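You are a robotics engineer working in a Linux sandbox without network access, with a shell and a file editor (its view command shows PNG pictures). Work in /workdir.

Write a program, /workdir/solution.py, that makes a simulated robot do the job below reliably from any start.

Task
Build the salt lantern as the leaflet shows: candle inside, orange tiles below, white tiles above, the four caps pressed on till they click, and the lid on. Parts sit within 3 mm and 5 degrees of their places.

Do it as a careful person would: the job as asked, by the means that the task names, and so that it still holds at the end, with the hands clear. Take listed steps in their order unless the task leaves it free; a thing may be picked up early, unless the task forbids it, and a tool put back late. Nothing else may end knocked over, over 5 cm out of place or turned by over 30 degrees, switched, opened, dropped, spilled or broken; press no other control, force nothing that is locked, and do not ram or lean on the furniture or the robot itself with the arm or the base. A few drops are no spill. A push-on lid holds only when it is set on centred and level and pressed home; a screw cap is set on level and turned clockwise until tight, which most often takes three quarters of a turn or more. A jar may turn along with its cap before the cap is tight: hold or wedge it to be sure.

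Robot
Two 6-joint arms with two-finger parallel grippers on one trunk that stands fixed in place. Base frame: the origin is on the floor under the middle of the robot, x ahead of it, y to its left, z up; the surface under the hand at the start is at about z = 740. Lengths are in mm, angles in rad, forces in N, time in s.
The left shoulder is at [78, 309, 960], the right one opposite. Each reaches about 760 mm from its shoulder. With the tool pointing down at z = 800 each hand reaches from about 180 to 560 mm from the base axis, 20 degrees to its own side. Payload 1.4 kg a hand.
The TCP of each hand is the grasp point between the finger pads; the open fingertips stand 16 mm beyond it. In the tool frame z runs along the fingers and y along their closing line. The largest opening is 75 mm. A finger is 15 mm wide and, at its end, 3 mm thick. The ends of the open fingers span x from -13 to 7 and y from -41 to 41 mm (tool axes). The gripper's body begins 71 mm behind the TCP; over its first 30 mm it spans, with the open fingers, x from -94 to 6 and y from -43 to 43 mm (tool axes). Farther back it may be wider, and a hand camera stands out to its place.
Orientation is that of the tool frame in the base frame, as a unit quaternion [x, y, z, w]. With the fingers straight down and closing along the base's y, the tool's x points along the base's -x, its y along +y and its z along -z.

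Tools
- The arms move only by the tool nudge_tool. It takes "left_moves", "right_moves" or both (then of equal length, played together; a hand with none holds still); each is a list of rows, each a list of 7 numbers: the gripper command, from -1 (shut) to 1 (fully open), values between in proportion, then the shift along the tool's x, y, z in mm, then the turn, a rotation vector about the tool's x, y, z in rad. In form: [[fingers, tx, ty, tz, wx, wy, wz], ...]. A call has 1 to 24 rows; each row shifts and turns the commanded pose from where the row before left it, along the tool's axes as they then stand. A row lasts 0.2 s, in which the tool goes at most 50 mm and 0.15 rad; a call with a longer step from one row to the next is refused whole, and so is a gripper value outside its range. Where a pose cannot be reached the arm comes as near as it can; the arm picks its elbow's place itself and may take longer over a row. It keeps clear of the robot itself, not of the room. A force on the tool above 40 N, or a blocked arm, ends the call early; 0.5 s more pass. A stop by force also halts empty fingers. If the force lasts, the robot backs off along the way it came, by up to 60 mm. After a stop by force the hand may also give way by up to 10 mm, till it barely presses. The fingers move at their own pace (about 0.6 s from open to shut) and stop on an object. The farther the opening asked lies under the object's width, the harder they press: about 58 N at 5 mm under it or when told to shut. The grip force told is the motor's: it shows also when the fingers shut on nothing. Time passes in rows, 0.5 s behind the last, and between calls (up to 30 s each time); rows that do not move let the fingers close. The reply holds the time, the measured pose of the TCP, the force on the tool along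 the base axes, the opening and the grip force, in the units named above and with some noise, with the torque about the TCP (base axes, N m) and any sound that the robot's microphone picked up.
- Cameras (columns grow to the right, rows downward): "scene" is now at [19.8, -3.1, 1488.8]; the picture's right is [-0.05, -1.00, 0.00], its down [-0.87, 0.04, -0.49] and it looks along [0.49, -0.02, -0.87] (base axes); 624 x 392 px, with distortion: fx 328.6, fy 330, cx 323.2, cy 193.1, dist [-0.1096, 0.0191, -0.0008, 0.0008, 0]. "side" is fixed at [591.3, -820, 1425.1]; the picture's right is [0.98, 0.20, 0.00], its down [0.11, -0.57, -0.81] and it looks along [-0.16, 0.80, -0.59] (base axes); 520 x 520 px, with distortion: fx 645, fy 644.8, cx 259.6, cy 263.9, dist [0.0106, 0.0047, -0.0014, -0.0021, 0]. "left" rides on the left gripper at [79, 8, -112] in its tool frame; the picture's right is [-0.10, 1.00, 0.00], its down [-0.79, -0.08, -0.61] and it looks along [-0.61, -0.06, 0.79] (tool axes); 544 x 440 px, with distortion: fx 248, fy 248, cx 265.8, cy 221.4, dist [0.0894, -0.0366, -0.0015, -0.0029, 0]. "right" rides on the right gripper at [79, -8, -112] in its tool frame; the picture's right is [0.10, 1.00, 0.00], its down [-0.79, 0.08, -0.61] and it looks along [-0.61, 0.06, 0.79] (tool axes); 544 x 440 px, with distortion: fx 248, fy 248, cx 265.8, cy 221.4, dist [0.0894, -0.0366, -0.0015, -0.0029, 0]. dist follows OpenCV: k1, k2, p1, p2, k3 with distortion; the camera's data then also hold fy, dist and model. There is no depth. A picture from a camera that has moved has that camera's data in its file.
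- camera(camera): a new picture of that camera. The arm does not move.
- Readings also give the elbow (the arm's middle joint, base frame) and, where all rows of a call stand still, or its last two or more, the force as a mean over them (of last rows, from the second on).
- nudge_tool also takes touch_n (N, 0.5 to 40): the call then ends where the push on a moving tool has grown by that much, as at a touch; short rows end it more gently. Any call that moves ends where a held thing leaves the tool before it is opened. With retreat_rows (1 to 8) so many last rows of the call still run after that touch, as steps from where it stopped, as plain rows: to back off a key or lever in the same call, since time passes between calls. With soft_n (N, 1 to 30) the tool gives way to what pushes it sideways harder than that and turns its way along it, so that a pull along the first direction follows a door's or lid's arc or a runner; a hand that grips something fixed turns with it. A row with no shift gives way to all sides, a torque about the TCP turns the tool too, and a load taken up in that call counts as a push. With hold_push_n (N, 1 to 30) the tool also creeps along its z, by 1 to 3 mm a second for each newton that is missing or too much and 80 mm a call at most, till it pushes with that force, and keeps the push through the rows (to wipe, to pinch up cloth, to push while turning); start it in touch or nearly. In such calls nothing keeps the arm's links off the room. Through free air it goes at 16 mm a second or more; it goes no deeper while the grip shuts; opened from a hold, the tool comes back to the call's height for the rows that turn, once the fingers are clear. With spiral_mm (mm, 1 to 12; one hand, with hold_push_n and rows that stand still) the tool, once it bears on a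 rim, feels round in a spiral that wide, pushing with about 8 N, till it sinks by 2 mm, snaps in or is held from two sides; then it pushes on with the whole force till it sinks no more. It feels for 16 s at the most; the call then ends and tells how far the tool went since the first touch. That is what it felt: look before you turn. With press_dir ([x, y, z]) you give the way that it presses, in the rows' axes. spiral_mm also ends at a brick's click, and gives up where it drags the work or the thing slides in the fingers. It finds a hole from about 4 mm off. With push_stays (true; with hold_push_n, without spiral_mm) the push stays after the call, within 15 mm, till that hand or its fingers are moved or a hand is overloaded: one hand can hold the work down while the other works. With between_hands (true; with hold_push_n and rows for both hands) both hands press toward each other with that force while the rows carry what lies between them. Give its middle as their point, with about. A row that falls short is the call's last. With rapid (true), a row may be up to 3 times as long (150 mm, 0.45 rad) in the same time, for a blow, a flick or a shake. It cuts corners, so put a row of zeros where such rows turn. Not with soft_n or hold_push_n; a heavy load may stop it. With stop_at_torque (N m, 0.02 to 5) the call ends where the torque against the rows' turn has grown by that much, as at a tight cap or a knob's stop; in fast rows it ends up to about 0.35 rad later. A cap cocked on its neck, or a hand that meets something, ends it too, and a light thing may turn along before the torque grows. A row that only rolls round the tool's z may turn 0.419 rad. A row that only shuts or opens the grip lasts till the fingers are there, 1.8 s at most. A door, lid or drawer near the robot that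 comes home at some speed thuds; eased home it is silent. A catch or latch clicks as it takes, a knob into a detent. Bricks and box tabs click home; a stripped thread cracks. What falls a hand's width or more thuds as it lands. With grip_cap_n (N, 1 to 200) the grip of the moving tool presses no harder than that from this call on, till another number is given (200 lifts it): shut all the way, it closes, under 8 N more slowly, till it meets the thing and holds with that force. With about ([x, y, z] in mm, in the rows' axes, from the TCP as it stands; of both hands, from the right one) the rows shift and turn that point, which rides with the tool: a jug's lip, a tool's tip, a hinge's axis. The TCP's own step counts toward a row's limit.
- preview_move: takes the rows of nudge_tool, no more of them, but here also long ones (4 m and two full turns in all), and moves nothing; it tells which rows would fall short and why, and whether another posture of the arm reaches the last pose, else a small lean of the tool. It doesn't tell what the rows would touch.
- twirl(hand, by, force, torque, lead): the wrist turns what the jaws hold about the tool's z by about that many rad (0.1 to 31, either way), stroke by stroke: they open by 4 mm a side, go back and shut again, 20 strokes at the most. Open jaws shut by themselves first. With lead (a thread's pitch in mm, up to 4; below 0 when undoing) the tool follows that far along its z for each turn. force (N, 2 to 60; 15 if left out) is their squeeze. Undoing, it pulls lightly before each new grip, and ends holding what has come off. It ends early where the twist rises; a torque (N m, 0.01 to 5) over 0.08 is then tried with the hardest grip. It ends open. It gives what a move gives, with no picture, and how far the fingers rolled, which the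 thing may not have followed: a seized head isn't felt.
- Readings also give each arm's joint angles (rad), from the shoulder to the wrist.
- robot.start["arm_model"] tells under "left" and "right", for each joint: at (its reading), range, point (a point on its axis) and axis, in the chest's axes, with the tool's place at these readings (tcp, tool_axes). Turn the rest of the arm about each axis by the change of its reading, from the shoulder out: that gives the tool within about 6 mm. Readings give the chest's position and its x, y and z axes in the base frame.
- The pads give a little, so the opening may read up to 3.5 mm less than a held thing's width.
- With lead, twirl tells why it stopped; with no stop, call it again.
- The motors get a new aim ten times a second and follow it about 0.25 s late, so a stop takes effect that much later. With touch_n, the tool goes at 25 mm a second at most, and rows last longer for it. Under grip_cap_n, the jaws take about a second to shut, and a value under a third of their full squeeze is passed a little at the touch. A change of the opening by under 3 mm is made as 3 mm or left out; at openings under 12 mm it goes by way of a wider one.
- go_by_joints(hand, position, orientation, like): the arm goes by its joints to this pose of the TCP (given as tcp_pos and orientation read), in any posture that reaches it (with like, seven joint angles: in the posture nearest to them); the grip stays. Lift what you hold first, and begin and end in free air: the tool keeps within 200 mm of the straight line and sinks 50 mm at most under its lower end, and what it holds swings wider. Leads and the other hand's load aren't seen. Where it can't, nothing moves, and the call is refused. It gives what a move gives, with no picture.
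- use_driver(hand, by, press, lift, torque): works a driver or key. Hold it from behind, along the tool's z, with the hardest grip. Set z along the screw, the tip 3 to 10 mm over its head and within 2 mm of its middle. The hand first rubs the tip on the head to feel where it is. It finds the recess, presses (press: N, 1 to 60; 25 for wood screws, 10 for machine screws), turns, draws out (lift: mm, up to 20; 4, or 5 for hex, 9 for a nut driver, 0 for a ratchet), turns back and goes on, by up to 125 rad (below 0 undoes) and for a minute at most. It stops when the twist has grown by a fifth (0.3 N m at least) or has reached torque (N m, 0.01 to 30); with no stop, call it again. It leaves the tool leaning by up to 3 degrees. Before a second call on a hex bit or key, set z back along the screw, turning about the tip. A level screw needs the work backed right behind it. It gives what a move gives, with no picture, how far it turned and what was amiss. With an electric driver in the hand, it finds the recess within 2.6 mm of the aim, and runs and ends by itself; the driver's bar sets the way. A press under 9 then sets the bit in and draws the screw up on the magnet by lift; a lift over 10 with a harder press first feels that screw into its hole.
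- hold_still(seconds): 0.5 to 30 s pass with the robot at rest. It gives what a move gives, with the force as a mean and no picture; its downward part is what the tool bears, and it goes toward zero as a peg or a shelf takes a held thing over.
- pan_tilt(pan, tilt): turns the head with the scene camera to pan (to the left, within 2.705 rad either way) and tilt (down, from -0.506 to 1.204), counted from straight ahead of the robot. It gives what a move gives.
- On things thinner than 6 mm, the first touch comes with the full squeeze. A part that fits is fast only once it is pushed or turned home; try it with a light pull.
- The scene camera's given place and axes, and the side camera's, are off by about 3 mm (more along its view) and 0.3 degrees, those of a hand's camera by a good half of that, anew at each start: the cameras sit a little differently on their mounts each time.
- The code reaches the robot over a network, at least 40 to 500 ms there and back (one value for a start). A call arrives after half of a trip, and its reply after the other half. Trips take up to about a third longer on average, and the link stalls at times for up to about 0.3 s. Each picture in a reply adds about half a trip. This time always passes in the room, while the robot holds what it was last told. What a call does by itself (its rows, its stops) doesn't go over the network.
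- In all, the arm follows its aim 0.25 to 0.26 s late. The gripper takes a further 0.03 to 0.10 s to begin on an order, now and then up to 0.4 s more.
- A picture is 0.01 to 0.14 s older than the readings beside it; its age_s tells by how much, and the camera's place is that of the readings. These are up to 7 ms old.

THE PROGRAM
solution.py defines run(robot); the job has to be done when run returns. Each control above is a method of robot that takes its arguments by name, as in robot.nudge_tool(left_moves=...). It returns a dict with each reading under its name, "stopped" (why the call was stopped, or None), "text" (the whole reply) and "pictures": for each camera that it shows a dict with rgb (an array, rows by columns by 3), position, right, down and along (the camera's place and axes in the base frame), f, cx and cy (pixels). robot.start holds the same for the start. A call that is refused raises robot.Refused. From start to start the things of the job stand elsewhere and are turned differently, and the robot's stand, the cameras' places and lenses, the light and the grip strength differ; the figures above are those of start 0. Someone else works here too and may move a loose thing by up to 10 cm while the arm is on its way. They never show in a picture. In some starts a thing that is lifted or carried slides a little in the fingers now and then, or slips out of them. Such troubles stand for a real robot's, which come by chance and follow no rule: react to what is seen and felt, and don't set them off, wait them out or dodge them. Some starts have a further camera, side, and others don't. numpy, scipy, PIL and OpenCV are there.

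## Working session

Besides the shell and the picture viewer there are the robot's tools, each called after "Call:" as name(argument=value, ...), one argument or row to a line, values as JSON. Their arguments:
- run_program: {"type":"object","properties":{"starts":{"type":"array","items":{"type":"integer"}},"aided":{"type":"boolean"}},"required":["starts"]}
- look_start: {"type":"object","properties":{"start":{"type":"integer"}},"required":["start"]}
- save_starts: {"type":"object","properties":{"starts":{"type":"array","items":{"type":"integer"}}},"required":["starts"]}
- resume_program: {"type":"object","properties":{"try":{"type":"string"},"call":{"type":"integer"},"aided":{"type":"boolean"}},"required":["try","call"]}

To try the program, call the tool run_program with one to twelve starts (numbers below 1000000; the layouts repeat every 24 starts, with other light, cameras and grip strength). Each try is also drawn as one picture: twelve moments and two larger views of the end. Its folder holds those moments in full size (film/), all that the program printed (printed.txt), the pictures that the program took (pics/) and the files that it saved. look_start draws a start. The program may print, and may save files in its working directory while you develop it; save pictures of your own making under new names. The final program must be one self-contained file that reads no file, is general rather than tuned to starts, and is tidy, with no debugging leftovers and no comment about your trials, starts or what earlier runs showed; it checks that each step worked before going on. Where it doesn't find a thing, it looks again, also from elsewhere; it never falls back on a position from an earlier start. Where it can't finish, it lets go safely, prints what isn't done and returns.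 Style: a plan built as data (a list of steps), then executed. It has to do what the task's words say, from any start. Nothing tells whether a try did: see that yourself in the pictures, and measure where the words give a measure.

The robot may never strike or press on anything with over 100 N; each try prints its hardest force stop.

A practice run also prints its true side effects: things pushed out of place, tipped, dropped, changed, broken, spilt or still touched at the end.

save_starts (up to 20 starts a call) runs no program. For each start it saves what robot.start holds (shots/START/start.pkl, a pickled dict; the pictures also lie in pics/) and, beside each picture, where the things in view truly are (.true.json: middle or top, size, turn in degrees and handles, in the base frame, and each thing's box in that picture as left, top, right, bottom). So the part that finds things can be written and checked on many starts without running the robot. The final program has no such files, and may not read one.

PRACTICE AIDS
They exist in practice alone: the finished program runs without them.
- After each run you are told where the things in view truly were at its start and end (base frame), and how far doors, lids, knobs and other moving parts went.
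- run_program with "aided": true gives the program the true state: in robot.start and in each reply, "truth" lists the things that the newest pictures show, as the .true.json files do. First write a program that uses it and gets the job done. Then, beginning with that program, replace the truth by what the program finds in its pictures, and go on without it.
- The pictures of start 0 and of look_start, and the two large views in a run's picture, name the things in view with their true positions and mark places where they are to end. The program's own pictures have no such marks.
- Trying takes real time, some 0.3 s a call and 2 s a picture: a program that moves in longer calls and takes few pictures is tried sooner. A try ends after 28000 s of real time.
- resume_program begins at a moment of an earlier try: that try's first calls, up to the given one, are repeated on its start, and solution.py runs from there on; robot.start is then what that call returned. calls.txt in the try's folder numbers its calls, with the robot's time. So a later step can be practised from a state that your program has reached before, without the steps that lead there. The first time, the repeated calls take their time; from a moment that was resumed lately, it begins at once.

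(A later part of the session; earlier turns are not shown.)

```bash
cd /workdir && ls -la . src tmp runs | head -150 && wc -l src/*.py
```

```text
.:
total 100
drwxr-xr-x  9 agent agent  4096 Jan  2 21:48 .
drwxr-xr-x 22 root  root   4096 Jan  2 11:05 ..
drwxr-xr-x  2 agent agent  4096 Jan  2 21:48 old
drwxr-xr-x  2 agent agent  4096 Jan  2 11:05 pics
drwxr-xr-x  9 agent agent  4096 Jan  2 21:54 runs
drwxr-xr-x 26 agent agent  4096 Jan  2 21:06 shots
-rw-r--r--  1 agent agent 63880 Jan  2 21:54 solution.py
drwxr-xr-x  2 agent agent  4096 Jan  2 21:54 src
drwxr-xr-x  3 agent agent  4096 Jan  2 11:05 start0
drwxr-xr-x  2 agent agent  4096 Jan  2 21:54 tmp

runs:
total 36
drwxr-xr-x 9 agent agent 4096 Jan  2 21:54 .
drwxr-xr-x 9 agent agent 4096 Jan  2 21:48 ..
drwxr-xr-x 3 agent agent 4096 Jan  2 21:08 003_start4
drwxr-xr-x 4 agent agent 4096 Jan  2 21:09 004_start0
drwxr-xr-x 4 agent agent 4096 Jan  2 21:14 005_start0
drwxr-xr-x 4 agent agent 4096 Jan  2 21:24 006_start0
drwxr-xr-x 4 agent agent 4096 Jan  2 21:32 007_start0
drwxr-xr-x 4 agent agent 4096 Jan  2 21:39 008_start0
drwxr-xr-x 4 agent agent 4096 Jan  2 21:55 009_start41

src:
total 84
drwxr-xr-x 2 agent agent  4096 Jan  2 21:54 .
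drwxr-xr-x 9 agent agent  4096 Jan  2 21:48 ..
-rw-r--r-- 1 agent agent  6238 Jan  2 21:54 a_geom.py
-rw-r--r-- 1 agent agent  8954 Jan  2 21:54 b_shapes.py
-rw-r--r-- 1 agent agent 14949 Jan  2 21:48 c_vision.py
-rw-r--r-- 1 agent agent 13570 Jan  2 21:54 d_world.py
-rw-r--r-- 1 agent agent 10318 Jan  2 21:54 e_motion.py
-rw-r--r-- 1 agent agent  6669 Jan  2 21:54 f_survey.py
-rw-r--r-- 1 agent agent  2873 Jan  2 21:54 z_dev.py

tmp:
total 135636
drwxr-xr-x 2 agent agent      4096 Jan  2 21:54 .
drwxr-xr-x 9 agent agent      4096 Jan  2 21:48 ..
-rw-r--r-- 1 agent agent 127126920 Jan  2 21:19 V3.pkl
-rw-r--r-- 1 agent agent   2647577 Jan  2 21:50 a.png
-rw-r--r-- 1 agent agent   4731689 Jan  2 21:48 b.png
-rw-r--r-- 1 agent agent      8683 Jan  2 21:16 ba.py
-rw-r--r-- 1 agent agent      3402 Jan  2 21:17 ba2.py
-rw-r--r-- 1 agent agent      1076 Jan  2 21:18 ba3.py
-rw-r--r-- 1 agent agent   4290037 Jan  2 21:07 c.png
-rw-r--r-- 1 agent agent      1305 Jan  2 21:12 exp2.py
-rw-r--r-- 1 agent agent      2177 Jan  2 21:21 exp3.py
-rw-r--r-- 1 agent agent      1529 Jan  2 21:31 exp4.py
-rw-r--r-- 1 agent agent      1578 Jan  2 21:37 exp5.py
-rw-r--r-- 1 agent agent       309 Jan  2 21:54 exp6.py
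-rw-r--r-- 1 agent agent      1435 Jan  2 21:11 kin0.py
-rw-r--r-- 1 agent agent      1654 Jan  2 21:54 lib.py
-rw-r--r-- 1 agent agent       742 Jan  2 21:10 mont.py
-rw-r--r-- 1 agent agent      2389 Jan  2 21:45 t.py
-rw-r--r-- 1 agent agent      1929 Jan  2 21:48 t1.py
-rw-r--r-- 1 agent agent       648 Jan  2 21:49 t2.py
-rw-r--r-- 1 agent agent      2668 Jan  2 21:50 t3.py
-rw-r--r-- 1 agent agent       629 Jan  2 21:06 truth.py
  175 src/a_geom.py
  189 src/b_shapes.py
  268 src/c_vision.py
  289 src/d_world.py
  201 src/e_motion.py
  142 src/f_survey.py
   80 src/z_dev.py
 1344 total
```

```bash
cd /workdir && cat src/a_geom.py src/b_shapes.py
```

```text
"""Builds the salt lantern: candle, posts, orange and white tiles, frame, caps and lid.

Every part has an edge model. Each picture is fitted with these models, and one Kalman
filter holds the poses of the parts together with the errors of the arms and cameras.
Lengths are in mm, and poses are 4 x 4 matrices in the base frame unless told otherwise.
"""
import functools
import itertools
from dataclasses import dataclass, field
from types import SimpleNamespace

import cv2
import numpy as np
from scipy.sparse.csgraph import dijkstra
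from scipy.spatial import cKDTree
from scipy.spatial.transform import Rotation

TABLE = 740.0
MAT = 1.3                       # the mat hides this much of whatever stands on it
DEG = np.pi / 180
SIDES = {"left": 1, "right": -1}
CORNERS = ((-1, -1), (1, -1), (1, 1), (-1, 1))
X, Y, Z = 0, 1, 2


class Trouble(Exception):
    """A step can't go on the way it was planned."""


# ---------------------------------------------------------------- geometry

def shift(x=0.0, y=0.0, z=0.0):
    pose = np.eye(4)
    pose[:3, 3] = x, y, z
    return pose


def turn(axis, angle):
    """Rotation about X, Y or Z; an array of angles gives an array of poses."""
    angle = np.asarray(angle, float)
    pose = np.zeros(angle.shape + (4, 4)) + np.eye(4)
    i, j = (axis + 1) % 3, (axis + 2) % 3
    pose[..., i, i] = pose[..., j, j] = np.cos(angle)
    pose[..., j, i] = np.sin(angle)
    pose[..., i, j] = -np.sin(angle)
    return pose


def spot(x, y, z, yaw=0.0):
    return shift(x, y, z) @ turn(Z, yaw)


def to_pose(vector):
    """Pose from a shift and a rotation vector."""
    pose = shift(*vector[:3])
    pose[:3, :3] = cv2.Rodrigues(np.array(vector[3:], float))[0]
    return pose


def to_vector(pose):
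    return np.r_[pose[:3, 3], Rotation.from_matrix(pose[:3, :3]).as_rotvec()]


def inverse(pose):
    return np.linalg.inv(pose)


def apply(pose, points):
    return np.asarray(points, float) @ pose[:3, :3].T + pose[:3, 3]


def yaw_of(pose):
    return np.arctan2(pose[1, 0], pose[0, 0])


def lean_of(pose):
    return np.arccos(np.clip(pose[2, 2], -1, 1))


def adjoint(pose):
    """Carries a small motion (shift, turn) from a pose's own axes to its parent's."""
    out = np.zeros((6, 6))
    out[:3, :3] = out[3:, 3:] = pose[:3, :3]
    out[:3, 3:] = np.cross(pose[:3, 3], pose[:3, :3].T).T
    return out


def spread(*values):
    """Six standard deviations, given in mm and degrees."""
    return np.array(values, float) * [1, 1, 1, DEG, DEG, DEG]


def between(start, end, count):
    """Poses along the straight way from start (left out) to end."""
    swing = to_vector(inverse(start) @ end)[3:]
    travel = end[:3, 3] - start[:3, 3]
    return np.array([shift(*travel * t) @ start @ to_pose(np.r_[0, 0, 0, swing * t])
                     for t in np.arange(1, count + 1) / count])


# ---------------------------------------------------------------- kinematics

DOWN = np.diag([-1.0, 1, -1, 1])
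WRIST_TO_TCP = shift(44, 0, 166.3)
UPPER_ARM, FOREARM, WRIST = 264.0, (245.0, 60.0), 74.0
LOWER_LIMITS = np.array([-2.583, -1.535, 0.24, -1.535, 0.035, -2.059])
UPPER_LIMITS = np.array([3.019, 2.059, 3.054, 1.535, 3.106, 2.059])


def pointing(heading, tilt):
    """Tool pointing down, then tilted so that the fingers reach out toward the heading."""
    return turn(Z, heading) @ turn(Y, -tilt) @ DOWN


def links(side, q):
    """Frames of the six joints and of the tool."""
    s, q = SIDES[side], np.moveaxis(np.asarray(q, float), -1, 0)
    steps = (shift(60, 300 * s, 960) @ turn(Z, -s * q[0]),
             shift(20) @ turn(Y, q[1]),
             shift(z=UPPER_ARM) @ turn(Y, q[2] - np.pi / 2),
             shift(FOREARM[0], 0, FOREARM[1]) @ turn(Y, q[3] - np.pi / 2),
             shift(z=-WRIST) @ turn(X, s * (q[4] - np.pi / 2)),
             turn(Z, s * q[5]),
             DOWN @ WRIST_TO_TCP)
    return list(itertools.accumulate(steps, np.matmul))


def tool_pose(side, q):
    return links(side, q)[-1]


def joint_angles(side, pose):
    """Joint angles for one or many tool poses; NaN where a pose is out of reach."""
    s = SIDES[side]
    wrist = pose @ inverse(WRIST_TO_TCP) @ DOWN
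    x, y, z = np.moveaxis(wrist[..., :3, 3] - [60, 300 * s, 960], -1, 0)
    azimuth = np.arctan2(y, x)
    m = turn(Z, -azimuth) @ wrist
    pitch = np.arctan2(m[..., 0, 2], m[..., 2, 2])
    out, up = np.hypot(x, y) - 20 + WRIST * np.sin(pitch), z + WRIST * np.cos(pitch)
    fore = np.hypot(*FOREARM)
    cos = (out ** 2 + up ** 2 - UPPER_ARM ** 2 - fore ** 2) / (2 * UPPER_ARM * fore)
    bend = np.arccos(np.where(abs(cos) <= 1, cos, np.nan))
    shoulder = np.arctan2(out, up) - np.arctan2(fore * np.sin(bend), UPPER_ARM + fore * cos)
    elbow = bend + np.arctan2(FOREARM[1], FOREARM[0])
    return np.stack([-s * azimuth, shoulder, elbow, pitch + np.pi - shoulder - elbow,
                     np.pi / 2 - s * np.arcsin(np.clip(m[..., 1, 2], -1, 1)),
                     s * np.arctan2(m[..., 1, 0], m[..., 1, 1])], -1)


def joint_room(q):
    """How far the joints are from their nearest limit, in rad; -1 if out of reach."""
    return np.nan_to_num(np.minimum(q - LOWER_LIMITS, UPPER_LIMITS - q).min(-1), nan=-1.0)


def joint_twists(side, q):
    """Columns: the tool's motion (about the base's origin) for a turn of each joint."""
    s, frames = SIDES[side], links(side, q)
    axes = np.array([sign * frame[:3, axis] for frame, axis, sign
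                     in zip(frames, (Z, Y, Y, Y, X, Z), (-s, 1, 1, 1, s, s))])
    return np.c_[np.cross([frame[:3, 3] for frame in frames[:6]], axes), axes].T


def joint_torques(twists, point, force):
    """Joint torques (N m) from a force (N) at a point."""
    return twists.T @ np.r_[force, np.cross(point, force)] / 1000


def gravity_torques(side, q, load):
    """Rough joint torques from the arm's own weight and a load (kg) in the fingers."""
    frames, twists = links(side, q), joint_twists(side, q)
    masses = ((1, 1.2, (0, 0, 130)), (2, 1.0, (130, 0, 40)), (3, 0.4, (0, 0, -50)),
              (6, 0.8, (-35, 0, -110)), (6, load, (0, 0, 0)))
    return sum(joint_torques(twists, apply(frames[link], centre), (0, 0, -9.8 * mass))
               * (np.arange(6) <= link) for link, mass, centre in masses)


# ---------------------------------------------------------------- shapes

SOCKET, SOCKET_FLOOR, RECESS_FLOOR, BASE_TOP = 47.0, 15.0, 19.0, 27.0
POST_LENGTH, PIN_TOP, PIN = 117.0, 138.0, 49.0
TILE_HEIGHT, FRAME_HEIGHT, PLUG_HEIGHT = 52.0, 11.0, 6.0
FRAME_SEAT = SOCKET_FLOOR + POST_LENGTH
FRAME_TOP = FRAME_SEAT + FRAME_HEIGHT


def rectangle(a, b, x=0.0, y=0.0):
    return np.array(CORNERS) * [a, b] + [x, y]


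def circle(radius, x=0.0, y=0.0, count=24):
    angles = np.arange(count) * 2 * np.pi / count
    radius *= 1 + (np.pi / count) ** 2 / 3
    return np.c_[x + radius * np.cos(angles), y + radius * np.sin(angles)]


def ring(outline, z):
    points = np.c_[outline, np.full(len(outline), z)]
    return np.stack([points, np.roll(points, -1, 0)], 1)


def uprights(outline, low, high):
    return np.array([[(x, y, low), (x, y, high)] for x, y in outline], float)


def prism(outline, low, high):
    return [ring(outline, low), ring(outline, high), uprights(outline, low, high)]


def box(a, b, low, high, x=0.0, y=0.0):
    return (x - a, y - b, low), (x + a, y + b, high)


def four_ways(a, b, low, high, x, y):
    """A box and its three copies, a quarter turn apart."""
    return [box(a, b, low, high, x, y), box(b, a, low, high, -y, x),
            box(a, b, low, high, -x, -y), box(b, a, low, high, y, -x)]


class Shape:
    """A part in its own axes, with the origin in the middle of its foot.

    edges are what a camera sees of it; boxes and rods (x, y, radius, low, high) are
    what it hides; bulk is the boxes that a hand keeps clear of.
    """

    def __init__(self, colour, edges, boxes=(), rods=(), bulk=None, mass=0.0):
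        self.colour, self.mass = colour, mass
        self.edges = np.concatenate(edges)
        self.boxes = np.array(boxes, float).reshape(-1, 2, 3)
        self.rods = np.array(rods, float).reshape(-1, 5)
        if bulk is None:
            bulk = list(boxes) + [box(r, r, low, high, x, y) for x, y, r, low, high in rods]
        self.bulk = np.array(bulk, float)
        self.low, self.high = self.bulk[:, 0].min(0), self.bulk[:, 1].max(0)
        self.centre = (self.low + self.high) / 2
        self.skin = np.concatenate([box_points(*corners, 11) for corners in self.bulk])

    def edges_from(self, eye):
        """The fixed edges and the outlines that the rods show to an eye."""
        edges = [self.edges]
        for x, y, radius, low, high in self.rods[self.rods[:, 4] - self.rods[:, 3] > 7]:
            away = eye[:2] - (x, y)
            angles = (np.arctan2(away[1], away[0]) + np.array([1, -1])
                      * np.arccos(min(1, radius / (np.linalg.norm(away) + 1e-6))))
            sides = np.c_[x + radius * np.cos(angles), y + radius * np.sin(angles)]
            edges.append(uprights(sides, low + 1, high - 1))
        return np.concatenate(edges)

    def depth(self, eye, rays, skin=0.15):
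        """How far each unit ray from the eye runs before it enters the part."""
        slope = 1 / np.where(abs(rays) < 1e-9, 1e-9, rays)
        a = (self.boxes[:, None, 0] + skin - eye) * slope
        b = (self.boxes[:, None, 1] - skin - eye) * slope
        enter, leave = list(np.minimum(a, b).max(2)), list(np.maximum(a, b).min(2))
        for x, y, radius, low, high in self.rods:
            away = eye[:2] - (x, y)
            flat, along = (rays[:, :2] ** 2).sum(1) + 1e-12, rays[:, :2] @ away
            root = np.sqrt(np.maximum(along ** 2 - flat * (away @ away - (radius - 2 * skin) ** 2), 0))
            a, b = (low + skin - eye[2]) * slope[:, 2], (high - skin - eye[2]) * slope[:, 2]
            enter.append(np.maximum((-along - root) / flat, np.minimum(a, b)))
            leave.append(np.minimum((-along + root) / flat, np.maximum(a, b)))
        enter, leave = np.array(enter), np.array(leave)
        return np.where((enter < leave) & (leave > 0), enter, np.inf).min(0)


def box_points(low, high, gap):
    """Points on the faces of a box."""
    axes = [np.linspace(a, b, int(np.ceil((b - a) / gap)) + 1) for a, b in zip(low, high)]
    points = np.stack(np.meshgrid(*axes), -1).reshape(-1, 3)
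    return points[((points == low) | (points == high)).any(1)]


def base_shape():
    sockets = [rectangle(11.55, 11.55, a * SOCKET, b * SOCKET) for a, b in CORNERS]
    edges = prism(rectangle(69.9, 69.9), 0, BASE_TOP) + [ring(circle(20), BASE_TOP)]
    edges += [ring(circle(20), RECESS_FLOOR)] + [ring(socket, BASE_TOP) for socket in sockets]
    boxes = [box(69.9, 69.9, 0, SOCKET_FLOOR)] + four_ways(5.675, 69.9, 0, BASE_TOP, 64.225, 0)
    boxes += four_ways(24.95, 35.45, 0, BASE_TOP, 44.95, 0) + four_ways(3, 3, 0, BASE_TOP, 17.3, 17.3)
    return Shape("slate", edges, boxes, bulk=[box(70, 70, 0, BASE_TOP)])


def post_shape():
    w, g, d = 10.85, 4.5, 6.0
    outline = [(-w, -w), (w, -w), (w, -g), (d, -g), (d, g), (w, g),
               (w, w), (g, w), (g, d), (-g, d), (-g, w), (-w, w)]
    boxes = [((x0, y0, 0), (x1, y1, POST_LENGTH)) for x0, y0, x1, y1
             in ((-w, -w, d, d), (-w, -w, w, -g), (-w, -w, -g, w), (g, g, w, w))]
    return Shape("walnut", prism(outline, 0, POST_LENGTH) + [ring(circle(2.2, -2, -2, 8), PIN_TOP)],
                 boxes, [(-2, -2, 3, POST_LENGTH, PIN_TOP)],
                 [box(11, 11, 0, POST_LENGTH), box(3, 3, POST_LENGTH, PIN_TOP, -2, -2)], mass=0.04)


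def frame_shape():
    edges = prism(rectangle(63, 63), 0, FRAME_HEIGHT) + prism(rectangle(30, 30), 0, FRAME_HEIGHT)[:2]
    edges += [ring(circle(4.1, a * PIN, b * PIN, 12), FRAME_HEIGHT) for a, b in CORNERS]
    return Shape("walnut", edges, four_ways(16.5, 63, 0, FRAME_HEIGHT, 46.5, 0), mass=0.09)


def lid_shape():
    dots = [ring(circle(2.54, x, y, 8), 7.4) for x, y in circle(22.1, count=12)]
    return Shape("brass", [ring(rectangle(34.9, 34.9), 7.4), ring(circle(9.3), 28.4)] + dots,
                 [box(34.9, 34.9, PLUG_HEIGHT, 7.4), box(29, 29, 0, PLUG_HEIGHT)],
                 [(0, 0, 10, 17, 28.4)], mass=0.2)


def block_shape(colour, a, b, height, mass=0.0):
    return Shape(colour, prism(rectangle(a, b), 0, height), [box(a, b, 0, height)], mass=mass)


SHAPES = {
    "base": base_shape(),
    "holder": block_shape("wood", 65, 65, 28.9),
    "rack": block_shape("wood", 114.9, 84.9, 25),
    "post": post_shape(),
    "orange tile": block_shape("orange", 39.9, 3.7, TILE_HEIGHT, 0.07),
    "white tile": block_shape("white", 39.9, 3.7, TILE_HEIGHT, 0.07),
    "frame": frame_shape(),
    "lid": lid_shape(),
    "candle": Shape("white", [ring(circle(19), 0), ring(circle(19), 43.4)],
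                    rods=[(0, 0, 19, 0, 43.4), (0, 0, 4, 43.4, 50), (0, 0, 3, 50, 56.9)],
                    bulk=[box(19, 19, 0, 44), box(4, 4, 44, 62)], mass=0.04),
    "cap": Shape("brass", [ring(circle(9, count=16), 0), ring(circle(9, count=16), 11.9),
                           ring(circle(4, count=12), 17)],
                 rods=[(0, 0, 9, 0, 11.9), (0, 0, 6.5, 11.9, 14.5), (0, 0, 4, 14.5, 17)],
                 bulk=[box(9, 9, 0, 17)], mass=0.03),
}

# A finger in slices along the tool's z: z, near x, far x, thickness.
FINGER = np.array([(16.5, 6.5, 3, 2.7), (14, 6.7, -7.5, 3.1), (4.6, 7, -17.5, 4.6), (-12.7, 7.7, -30, 7.3),
                   (-51, 8, -56.5, 23.5), (-71, 10, -70, 25)])
FINGER_OUTLINE = np.array([(7.8, 21, -45.6), (7.7, 7.3, -12.75), (6.6, 2.75, 16.65), (5.9, 0.05, 16.5),
                           (-7.5, 0.25, 13.9), (-17.5, 0.7, 4.6), (-37, 1.15, -23.1)])
PALM = (-94, -50, -101), (10, 50, -71)


def fingers_shape(width):
    """The outline that a hand's camera sees of its own fingers."""
    outline = FINGER_OUTLINE + [0, width / 2, 0]
    edges = np.stack([outline[:-1], outline[1:]], 1)
    return Shape("slate", [edges, edges * [1, -1, 1]], [PALM])


def finger_slices(width):
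    """Corner points of each slice of each finger, in the tool's axes."""
    return np.array([[[(x, sign * (width / 2 + y), z) for x in (near, far) for y in (0, thick)]
                      for z, near, far, thick in FINGER] for sign in (1, -1)])


@functools.lru_cache(None)
def hand_spheres(side, width):
    """The hand as spheres (x, y, z, radius) in the tool's axes."""
    points = [box_points(*PALM, 13)]
    for z in (16.5, 14, 9, 3, -4, -12, -21, -31, -41, -51, -61):
        near, far, thick = (np.interp(-z, -FINGER[:, 0], FINGER[:, i]) for i in (1, 2, 3))
        points += [[(x, sign * (width / 2 + y), z)] for sign in (1, -1) for y in (0, thick)
                   for x in np.linspace(far, near, int((near - far) / 9) + 2)]
    points.append([(x, y, z) for x, z in ((10, -60), (10, -66), (10, -77), (10, -90))
                   for y in np.linspace(-40, 40, 13)])
    points = np.concatenate(points)
    camera = np.array([86, 8 * SIDES[side], -121])
    bar = [(*(camera + t * ((-10, 0, -135) - camera)), 7) for t in np.linspace(0.2, 1, 8)]
    wrist = [(-44, 0, z, 42) for z in (-120, -160, -200)]
    return np.r_[np.c_[points, np.zeros(len(points))], [(*camera, 18)], bar, wrist]
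```

```bash
cd /workdir && cat src/c_vision.py
```

```text
# ---------------------------------------------------------------- pictures

# Ranges of brightness, blueness and greenness (logarithms), counted from the mat's own.
COLOURS = {
    "mat": [((-9, 9), (-0.18, 9), (-9, 9))],
    "slate": [((-1.4, 0.1), (-0.58, -0.2), (-9, 9))],
    "wood": [((-0.2, 0.8), (-1.3, -0.55), (-0.04, 0.1))],
    "walnut": [((-2.5, 0.15), (-1.7, -0.55), (-0.2, 0.01))],
    "brass": [((-2.5, 0.6), (-9, -0.4), (0.015, 9)), ((0.3, 9), (-9, -0.3), (-9, 9))],
    "white": [((-0.15, 9), (-0.85, -0.25), (-9, 9))],
    "orange": [((-1.5, 0.5), (-9, -0.95), (-9, 0.04))],
}
COLOUR_SOFTNESS = (0.25, 0.12, 0.04)
DIRECTIONS = 8


class View:
    """One picture, with its lens and what can be read from its pixels."""

    def __init__(self, name, picture):
        self.name, self.rgb = name, picture["rgb"]
        u, _, vt = np.linalg.svd(np.array([picture[k] for k in ("right", "down", "along")]).T)
        self.given = shift(*picture["position"])
        self.given[:3, :3] = u @ vt
        self.focal = np.array([picture["f"], picture.get("fy", picture["f"])], float)
        self.middle = np.array([picture["cx"], picture["cy"]], float)
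        self.lens = np.array(picture.get("dist", np.zeros(5)), float)
        self.size = np.array(self.rgb.shape[1::-1])
        self.smooth = cv2.GaussianBlur(self.rgb.astype(np.float32), (0, 0), 0.7)
        self.clear = np.zeros(self.rgb.shape[:2], np.uint8)
        self.clear[4:-4, 4:-4] = 1
        grain = abs(self.smooth[:, 2:] - self.smooth[:, :-2])[::3, ::3] / 2
        self.grain = float(np.median(np.linalg.norm(grain, axis=2)))
        self.tones, self.maps = None, {}

    def project(self, points):
        """Pixels of points that are given in the camera's axes."""
        flat = np.clip(points[..., :2] / np.maximum(points[..., 2:], 1), -1.6, 1.6)
        x, y = flat[..., 0], flat[..., 1]
        r = np.minimum(x * x + y * y, 2.2)
        k1, k2, p1, p2, k3 = self.lens
        gain = 1 + r * (k1 + r * (k2 + r * k3))
        return np.stack([x * gain + 2 * p1 * x * y + p2 * (r + 2 * x * x),
                         y * gain + p1 * (r + 2 * y * y) + 2 * p2 * x * y], -1) * self.focal + self.middle

    def pick(self, image, pixels):
        """Values of an image at pixels; those outside take the border's value."""
        index = np.clip(pixels + 0.5, 0, self.size - 1).astype(np.int32)
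        return image[index[..., 1], index[..., 0]]

    def cover(self, points, margin, image=None):
        """Blanks out the convex hull of points in the camera's axes."""
        image = self.clear if image is None else image
        hull = cv2.convexHull(np.round(self.project(points)).astype(np.int32))
        cv2.fillConvexPoly(image, hull, 0)
        cv2.polylines(image, [hull], True, 0, 2 * margin + 1)

    def learn_mat(self, camera):
        """Takes the mat's colour from the pixels that look onto the table."""
        logs = np.log(self.smooth + 6)
        tones = np.stack([logs.mean(2), logs[..., 2] - logs[..., 0],
                          logs[..., 1] - (logs[..., 0] + logs[..., 2]) / 2], -1)
        table = np.mgrid[200:700:8, -550:450:8, TABLE:TABLE + 1].reshape(3, -1).T
        pixels = self.project(apply(inverse(camera), table))
        seen = self.pick(tones, pixels[self.pick(self.clear, pixels) > 0])
        seen = seen if len(seen) > 200 else tones[::4, ::4].reshape(-1, 3)
        self.tones = tones - np.median(seen[seen[:, 1] > np.percentile(seen[:, 1], 92) - 0.07], 0)

    def colour(self, name):
        """Map of how well each pixel fits a colour, from 0 to 1."""
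        if name not in self.maps:
            self.maps[name] = np.max([np.prod(
                [np.clip(0.5 + np.minimum(self.tones[..., i] - low, high - self.tones[..., i]) / soft, 0, 1)
                 for i, ((low, high), soft) in enumerate(zip(ranges, COLOUR_SOFTNESS))], 0)
                for ranges in COLOURS[name]], 0).astype(np.float32)
        return self.maps[name]

    def contrast(self, slope, brightness):
        """How surely a slope of colour is an edge, from 0 to 1."""
        return np.clip((slope - 2 * self.grain) / (1.5 + 2 * self.grain + 0.06 * brightness), 0, 1)

    def edge_maps(self, radius):
        """For each direction, how much of an edge lies within a radius of each pixel."""
        if 0 not in self.maps:
            dx, dy = (cv2.Sobel(self.smooth, -1, i, 1 - i, scale=0.125) for i in (1, 0))
            xx, xy, yy = ((a * b).sum(2) for a, b in ((dx, dx), (dx, dy), (dy, dy)))
            strength = self.contrast(np.sqrt(xx + yy) * 0.7, self.smooth.mean(2)) * self.clear
            angles = (np.arange(DIRECTIONS) * np.pi / DIRECTIONS).astype(np.float32)
            self.maps[0] = [strength * ((xx * c * c + 2 * xy * c * s + yy * s * s) / (xx + yy + 1e-6)) ** 5
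                            for c, s in zip(np.cos(angles), np.sin(angles))]
        if radius not in self.maps:
            disc = cv2.getStructuringElement(cv2.MORPH_ELLIPSE, (radius // 2 * 2 + 1,) * 2)
            near = [cv2.GaussianBlur(cv2.dilate(m.astype(np.float32), disc), (0, 0), 0.6 * radius)
                    for m in self.maps[0]]
            self.maps[radius] = np.array([m - 0.5 * cv2.blur(m, (12 + 4 * radius,) * 2) for m in near])
        return self.maps[radius]

    def nearest_edges(self, pixels, normals, reach):
        """Distance along each normal to the picture's best edge, and that edge's contrast."""
        steps = np.arange(-reach - 1, reach + 1.01, 0.5)
        line = pixels[:, None] + normals[:, None] * steps[:, None]
        along = (normals[:, ::-1] * [1, -1])[:, None]
        colours = sum(cv2.remap(self.smooth, (line + along * k).astype(np.float32), None,
                                cv2.INTER_CUBIC, borderMode=cv2.BORDER_REPLICATE)
                      for k in (-1.2, 0, 1.2)) / 3
        slope = np.linalg.norm(colours[:, 2:] - colours[:, :-2], axis=2)
        before, peak, after = slope[:, :-2], slope[:, 1:-1], slope[:, 2:]
        contrast = self.contrast(peak, colours[:, 2:-2].mean(2)) * (peak > before) * (peak >= after)
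        liking = (contrast + 0.002 * peak * (contrast > 0)) * np.exp(-(steps[2:-2] / reach) ** 2)
        best = np.arange(len(pixels)), liking.argmax(1)
        bend = np.minimum(before[best] - 2 * peak[best] + after[best], -1e-6)
        offset = steps[2:-2][best[1]] + np.clip(0.25 * (before[best] - after[best]) / bend, -0.5, 0.5)
        return offset, contrast[best]


def depth_in(scene, camera, points):
    """Distance from the camera to the first part on the way toward each point."""
    rays = points / np.linalg.norm(points, axis=1, keepdims=True)
    depth = np.full(len(points), np.inf)
    for shape, pose in scene:
        local = inverse(pose) @ camera
        centre = apply(inverse(local), shape.centre)
        near = np.linalg.norm(np.cross(rays, centre), axis=1) < np.linalg.norm(shape.high - shape.low) / 2 + 1
        if near.any():
            depth[near] = np.minimum(depth[near], shape.depth(local[:3, 3], rays[near] @ local[:3, :3].T))
    return depth


def edge_samples(view, camera, models, scene, gap=3.5):
    """Points on the visible edges of models (shape, pose), with the scene in the way."""
    found = []
    for index, (shape, pose) in enumerate(models):
        edges = apply(pose, shape.edges_from(apply(inverse(pose), camera[:3, 3])))
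        edges[..., 2] = np.maximum(edges[..., 2], TABLE + MAT)
        on_mat = edges[..., 2].max(1) < TABLE + MAT + 0.5
        edges = apply(inverse(camera), edges)
        ends = view.project(edges)
        counts = np.clip(np.round(np.linalg.norm(ends[:, 1] - ends[:, 0], axis=1) / gap), 1, 90).astype(int)
        edge = np.repeat(np.arange(len(edges)), counts)
        part = (np.arange(len(edge)) - (np.cumsum(counts) - counts)[edge] + 0.5) / counts[edge]
        runs = (edges[:, 1] - edges[:, 0])[edge]
        found.append((np.full(len(edge), index), edge + 1000 * index,
                      edges[edge, 0] + runs * part[:, None], runs, on_mat[edge]))
    owner, edge, points, runs, on_mat = (np.concatenate(column) for column in zip(*found))
    pixels = view.project(points)
    keep = (points[:, 2] > 30) & (view.pick(view.clear, pixels) > 0)
    keep[keep] = depth_in(scene, camera, points[keep]) > np.linalg.norm(points[keep], axis=1)
    normals = (view.project(points + runs * 1e-3) - pixels)[:, ::-1] * [1, -1]
    normals /= np.linalg.norm(normals, axis=1, keepdims=True) + 1e-12

    kept = np.flatnonzero(keep)
    a, b = kept[cKDTree(pixels[kept]).query_pairs(4.5, output_type="ndarray")].T
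    apart = pixels[a] - pixels[b]
    across = abs((apart * normals[a]).sum(1))
    crowded = ((edge[a] != edge[b]) & (abs((normals[a] * normals[b]).sum(1)) > 0.8) & (across > 0.6)
               & (across < 2.8) & (across > 0.35 * np.linalg.norm(apart, axis=1)))
    sharp = np.ones(len(keep), bool)
    sharp[a[crowded]] = sharp[b[crowded]] = False

    s = SimpleNamespace(owner=owner[keep], points=points[keep], pixels=pixels[keep],
                        normals=normals[keep], sharp=sharp[keep], inward=np.zeros(keep.sum()))
    aside = np.c_[s.normals * 2.5 / view.focal * s.points[:, 2:], np.zeros(len(s.owner))]
    for index, model in enumerate(models):
        own = s.owner == index
        for sign in (1, -1):
            s.inward[own] += sign * np.isfinite(depth_in([model], camera, (s.points + sign * aside)[own]))
    _, which, counts = np.unique(edge[keep], return_inverse=True, return_counts=True)
    s.weight = np.where(on_mat[keep], 0.3, 1) * np.where(s.sharp, 1, 0.05) / (0.12 + 0.02 * counts[which])
    return s


def hunt_edges(view, s, motion, rng):
    """Searches widely for the change of state (in standard deviations) that fits the edges best."""
    chosen = rng.permutation(len(s.owner))[:450]
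    pixels, normals, motion = s.pixels[chosen], s.normals[chosen], motion[chosen]
    inward = 2.5 * normals * s.inward[chosen, None]
    direction = np.round(np.arctan2(normals[:, 1], normals[:, 0]) / np.pi * DIRECTIONS).astype(int) % DIRECTIONS
    flat = motion.reshape(-1, motion.shape[2])
    sizes, axes = np.linalg.eigh(flat.T @ flat / len(pixels))
    sizes, axes = sizes[-14:].clip(1e-9), axes[:, -14:]
    flat = (flat @ axes).astype(np.float32)
    wander = np.sqrt(sizes.sum())
    radii = [r for r in (8, 5, 3, 2, 1) if r <= max(1, 0.6 * wander)]
    guesses = rng.normal(size=(int(np.clip(150 * wander, 300, 2500)), len(sizes))) * 1.2
    guesses[0] = 0
    for radius in np.repeat(radii + [1], 2):
        moved = pixels + (guesses.astype(np.float32) @ flat.T).reshape(len(guesses), -1, 2)
        index = np.clip(moved + 0.5, 0, view.size - 1).astype(np.int32)
        score = view.edge_maps(int(radius))[direction, index[..., 1], index[..., 0]].mean(1)
        score -= 0.5 * view.pick(view.colour("mat"), moved + inward).mean(1)
        score -= 0.004 * (guesses ** 2).sum(1)
        best = guesses[np.argsort(-score)[:24]]
        step = 1 / np.sqrt(4 + sizes * 6 / radius ** 2)
        guesses = np.r_[best, np.repeat(best, 10, 0) + rng.normal(size=(240, len(sizes))) * step]
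    return axes @ best[0]


# ---------------------------------------------------------------- finding things

@dataclass
class Pattern:
    """How a thing at rest looks: an upright prism of one colour on the mat."""
    kind: str
    half: tuple                 # half its length and width, or its radius
    low: float
    high: float
    period: float               # the turn after which it looks the same; 0 if round
    rest: np.ndarray = field(default_factory=lambda: np.eye(4))
    hole: float = 0.0

    def points(self):
        """Points round its rim with their outward normals, and points on its top."""
        if len(self.half) == 1:
            normals = circle(1, count=12)
            return normals * self.half[0], normals, normals[::3] * self.half[0] * 0.3
        normals = np.repeat([(1, 0), (0, 1), (-1, 0), (0, -1)], 5, 0)
        rim = (normals + normals[:, ::-1] * np.tile(np.linspace(-0.8, 0.8, 5), 4)[:, None]) * self.half
        top = rim[::2] * (0.72 if self.hole or self.kind in ("rack", "holder") else 0.45)
        if self.hole:
            rim, normals = np.r_[rim, normals[::5] * self.hole], np.r_[normals, -normals[::5] * 2]
        return rim, normals, top


def pattern_scores(view, camera, maps, pattern, places):
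    """How well the pattern fits at each place (x, y, yaw), from -1 to 1."""
    rim, normals, top = pattern.points()
    cos, sin = np.cos(places[:, 2:]), np.sin(places[:, 2:])
    rim, normals, top = (np.stack([p[:, 0] * cos - p[:, 1] * sin, p[:, 0] * sin + p[:, 1] * cos], -1)
                         for p in (rim, normals, top))
    rim, top = rim + places[:, None, :2], top + places[:, None, :2]
    facing = ((camera[:2, 3] - rim) * normals).sum(2) > 0
    height = TABLE + np.where(facing, pattern.low, pattern.high)
    margin = np.clip(0.3 * min(pattern.half), 3.5, 6)

    def value(image, xy, z):
        points = np.concatenate([xy, np.broadcast_to(z, xy.shape[:2])[..., None]], -1)
        return view.pick(image, view.project(apply(inverse(camera), points))).mean(1)

    return (0.3 * value(maps.solid, rim - margin * normals, height)
            + 0.3 * value(maps.inside, top, TABLE + pattern.high)
            + 0.4 * value(maps.outside, rim + margin * normals, height))


def find_pattern(view, camera, free, pattern, area):
    """The best places for a pattern within an area (x0, x1, y0, y1), as (score, pose)."""
    mat, own = view.colour("mat"), view.colour(SHAPES[pattern.kind].colour)
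    maps = SimpleNamespace(solid=(1 - 2 * mat) * free, inside=(2 * own - 1) * free, outside=(mat - own) * free)
    gap = np.clip(0.3 * min(pattern.half), 3, 8)
    grid = np.mgrid[area[0]:area[1]:gap, area[2]:area[3]:gap].reshape(2, -1).T
    grid = grid[pattern_scores(view, camera, maps, Pattern(pattern.kind, (min(pattern.half),), pattern.low,
                                                           pattern.high, 0), np.c_[grid, grid[:, 0] * 0])
                .argsort()[::-1][:1200]]
    swing = 1.5 * gap / max(pattern.half)
    yaws = np.arange(-pattern.period / 2, pattern.period / 2, swing) if pattern.period else np.zeros(1)
    places = np.c_[np.repeat(grid, len(yaws), 0), np.tile(yaws, len(grid))]
    scores = pattern_scores(view, camera, maps, pattern, places)
    nudges = np.mgrid[-2:3, -2:3, -2:3].reshape(3, -1).T * [gap / 3, gap / 3, swing / 3 * bool(pattern.period)]
    found = []
    while len(found) < 5 and len(places):
        near = places[scores.argmax()] + nudges
        fine = pattern_scores(view, camera, maps, pattern, near)
        x, y, yaw = near[fine > fine.max() - 0.02].mean(0)
        found.append((fine.max(), spot(x, y, TABLE, yaw) @ pattern.rest))
        apart = np.hypot(places[:, 0] - x, places[:, 1] - y) > 1.8 * min(pattern.half)
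        places, scores = places[apart], scores[apart]
    return sorted(found, key=lambda hit: -hit[0])
```

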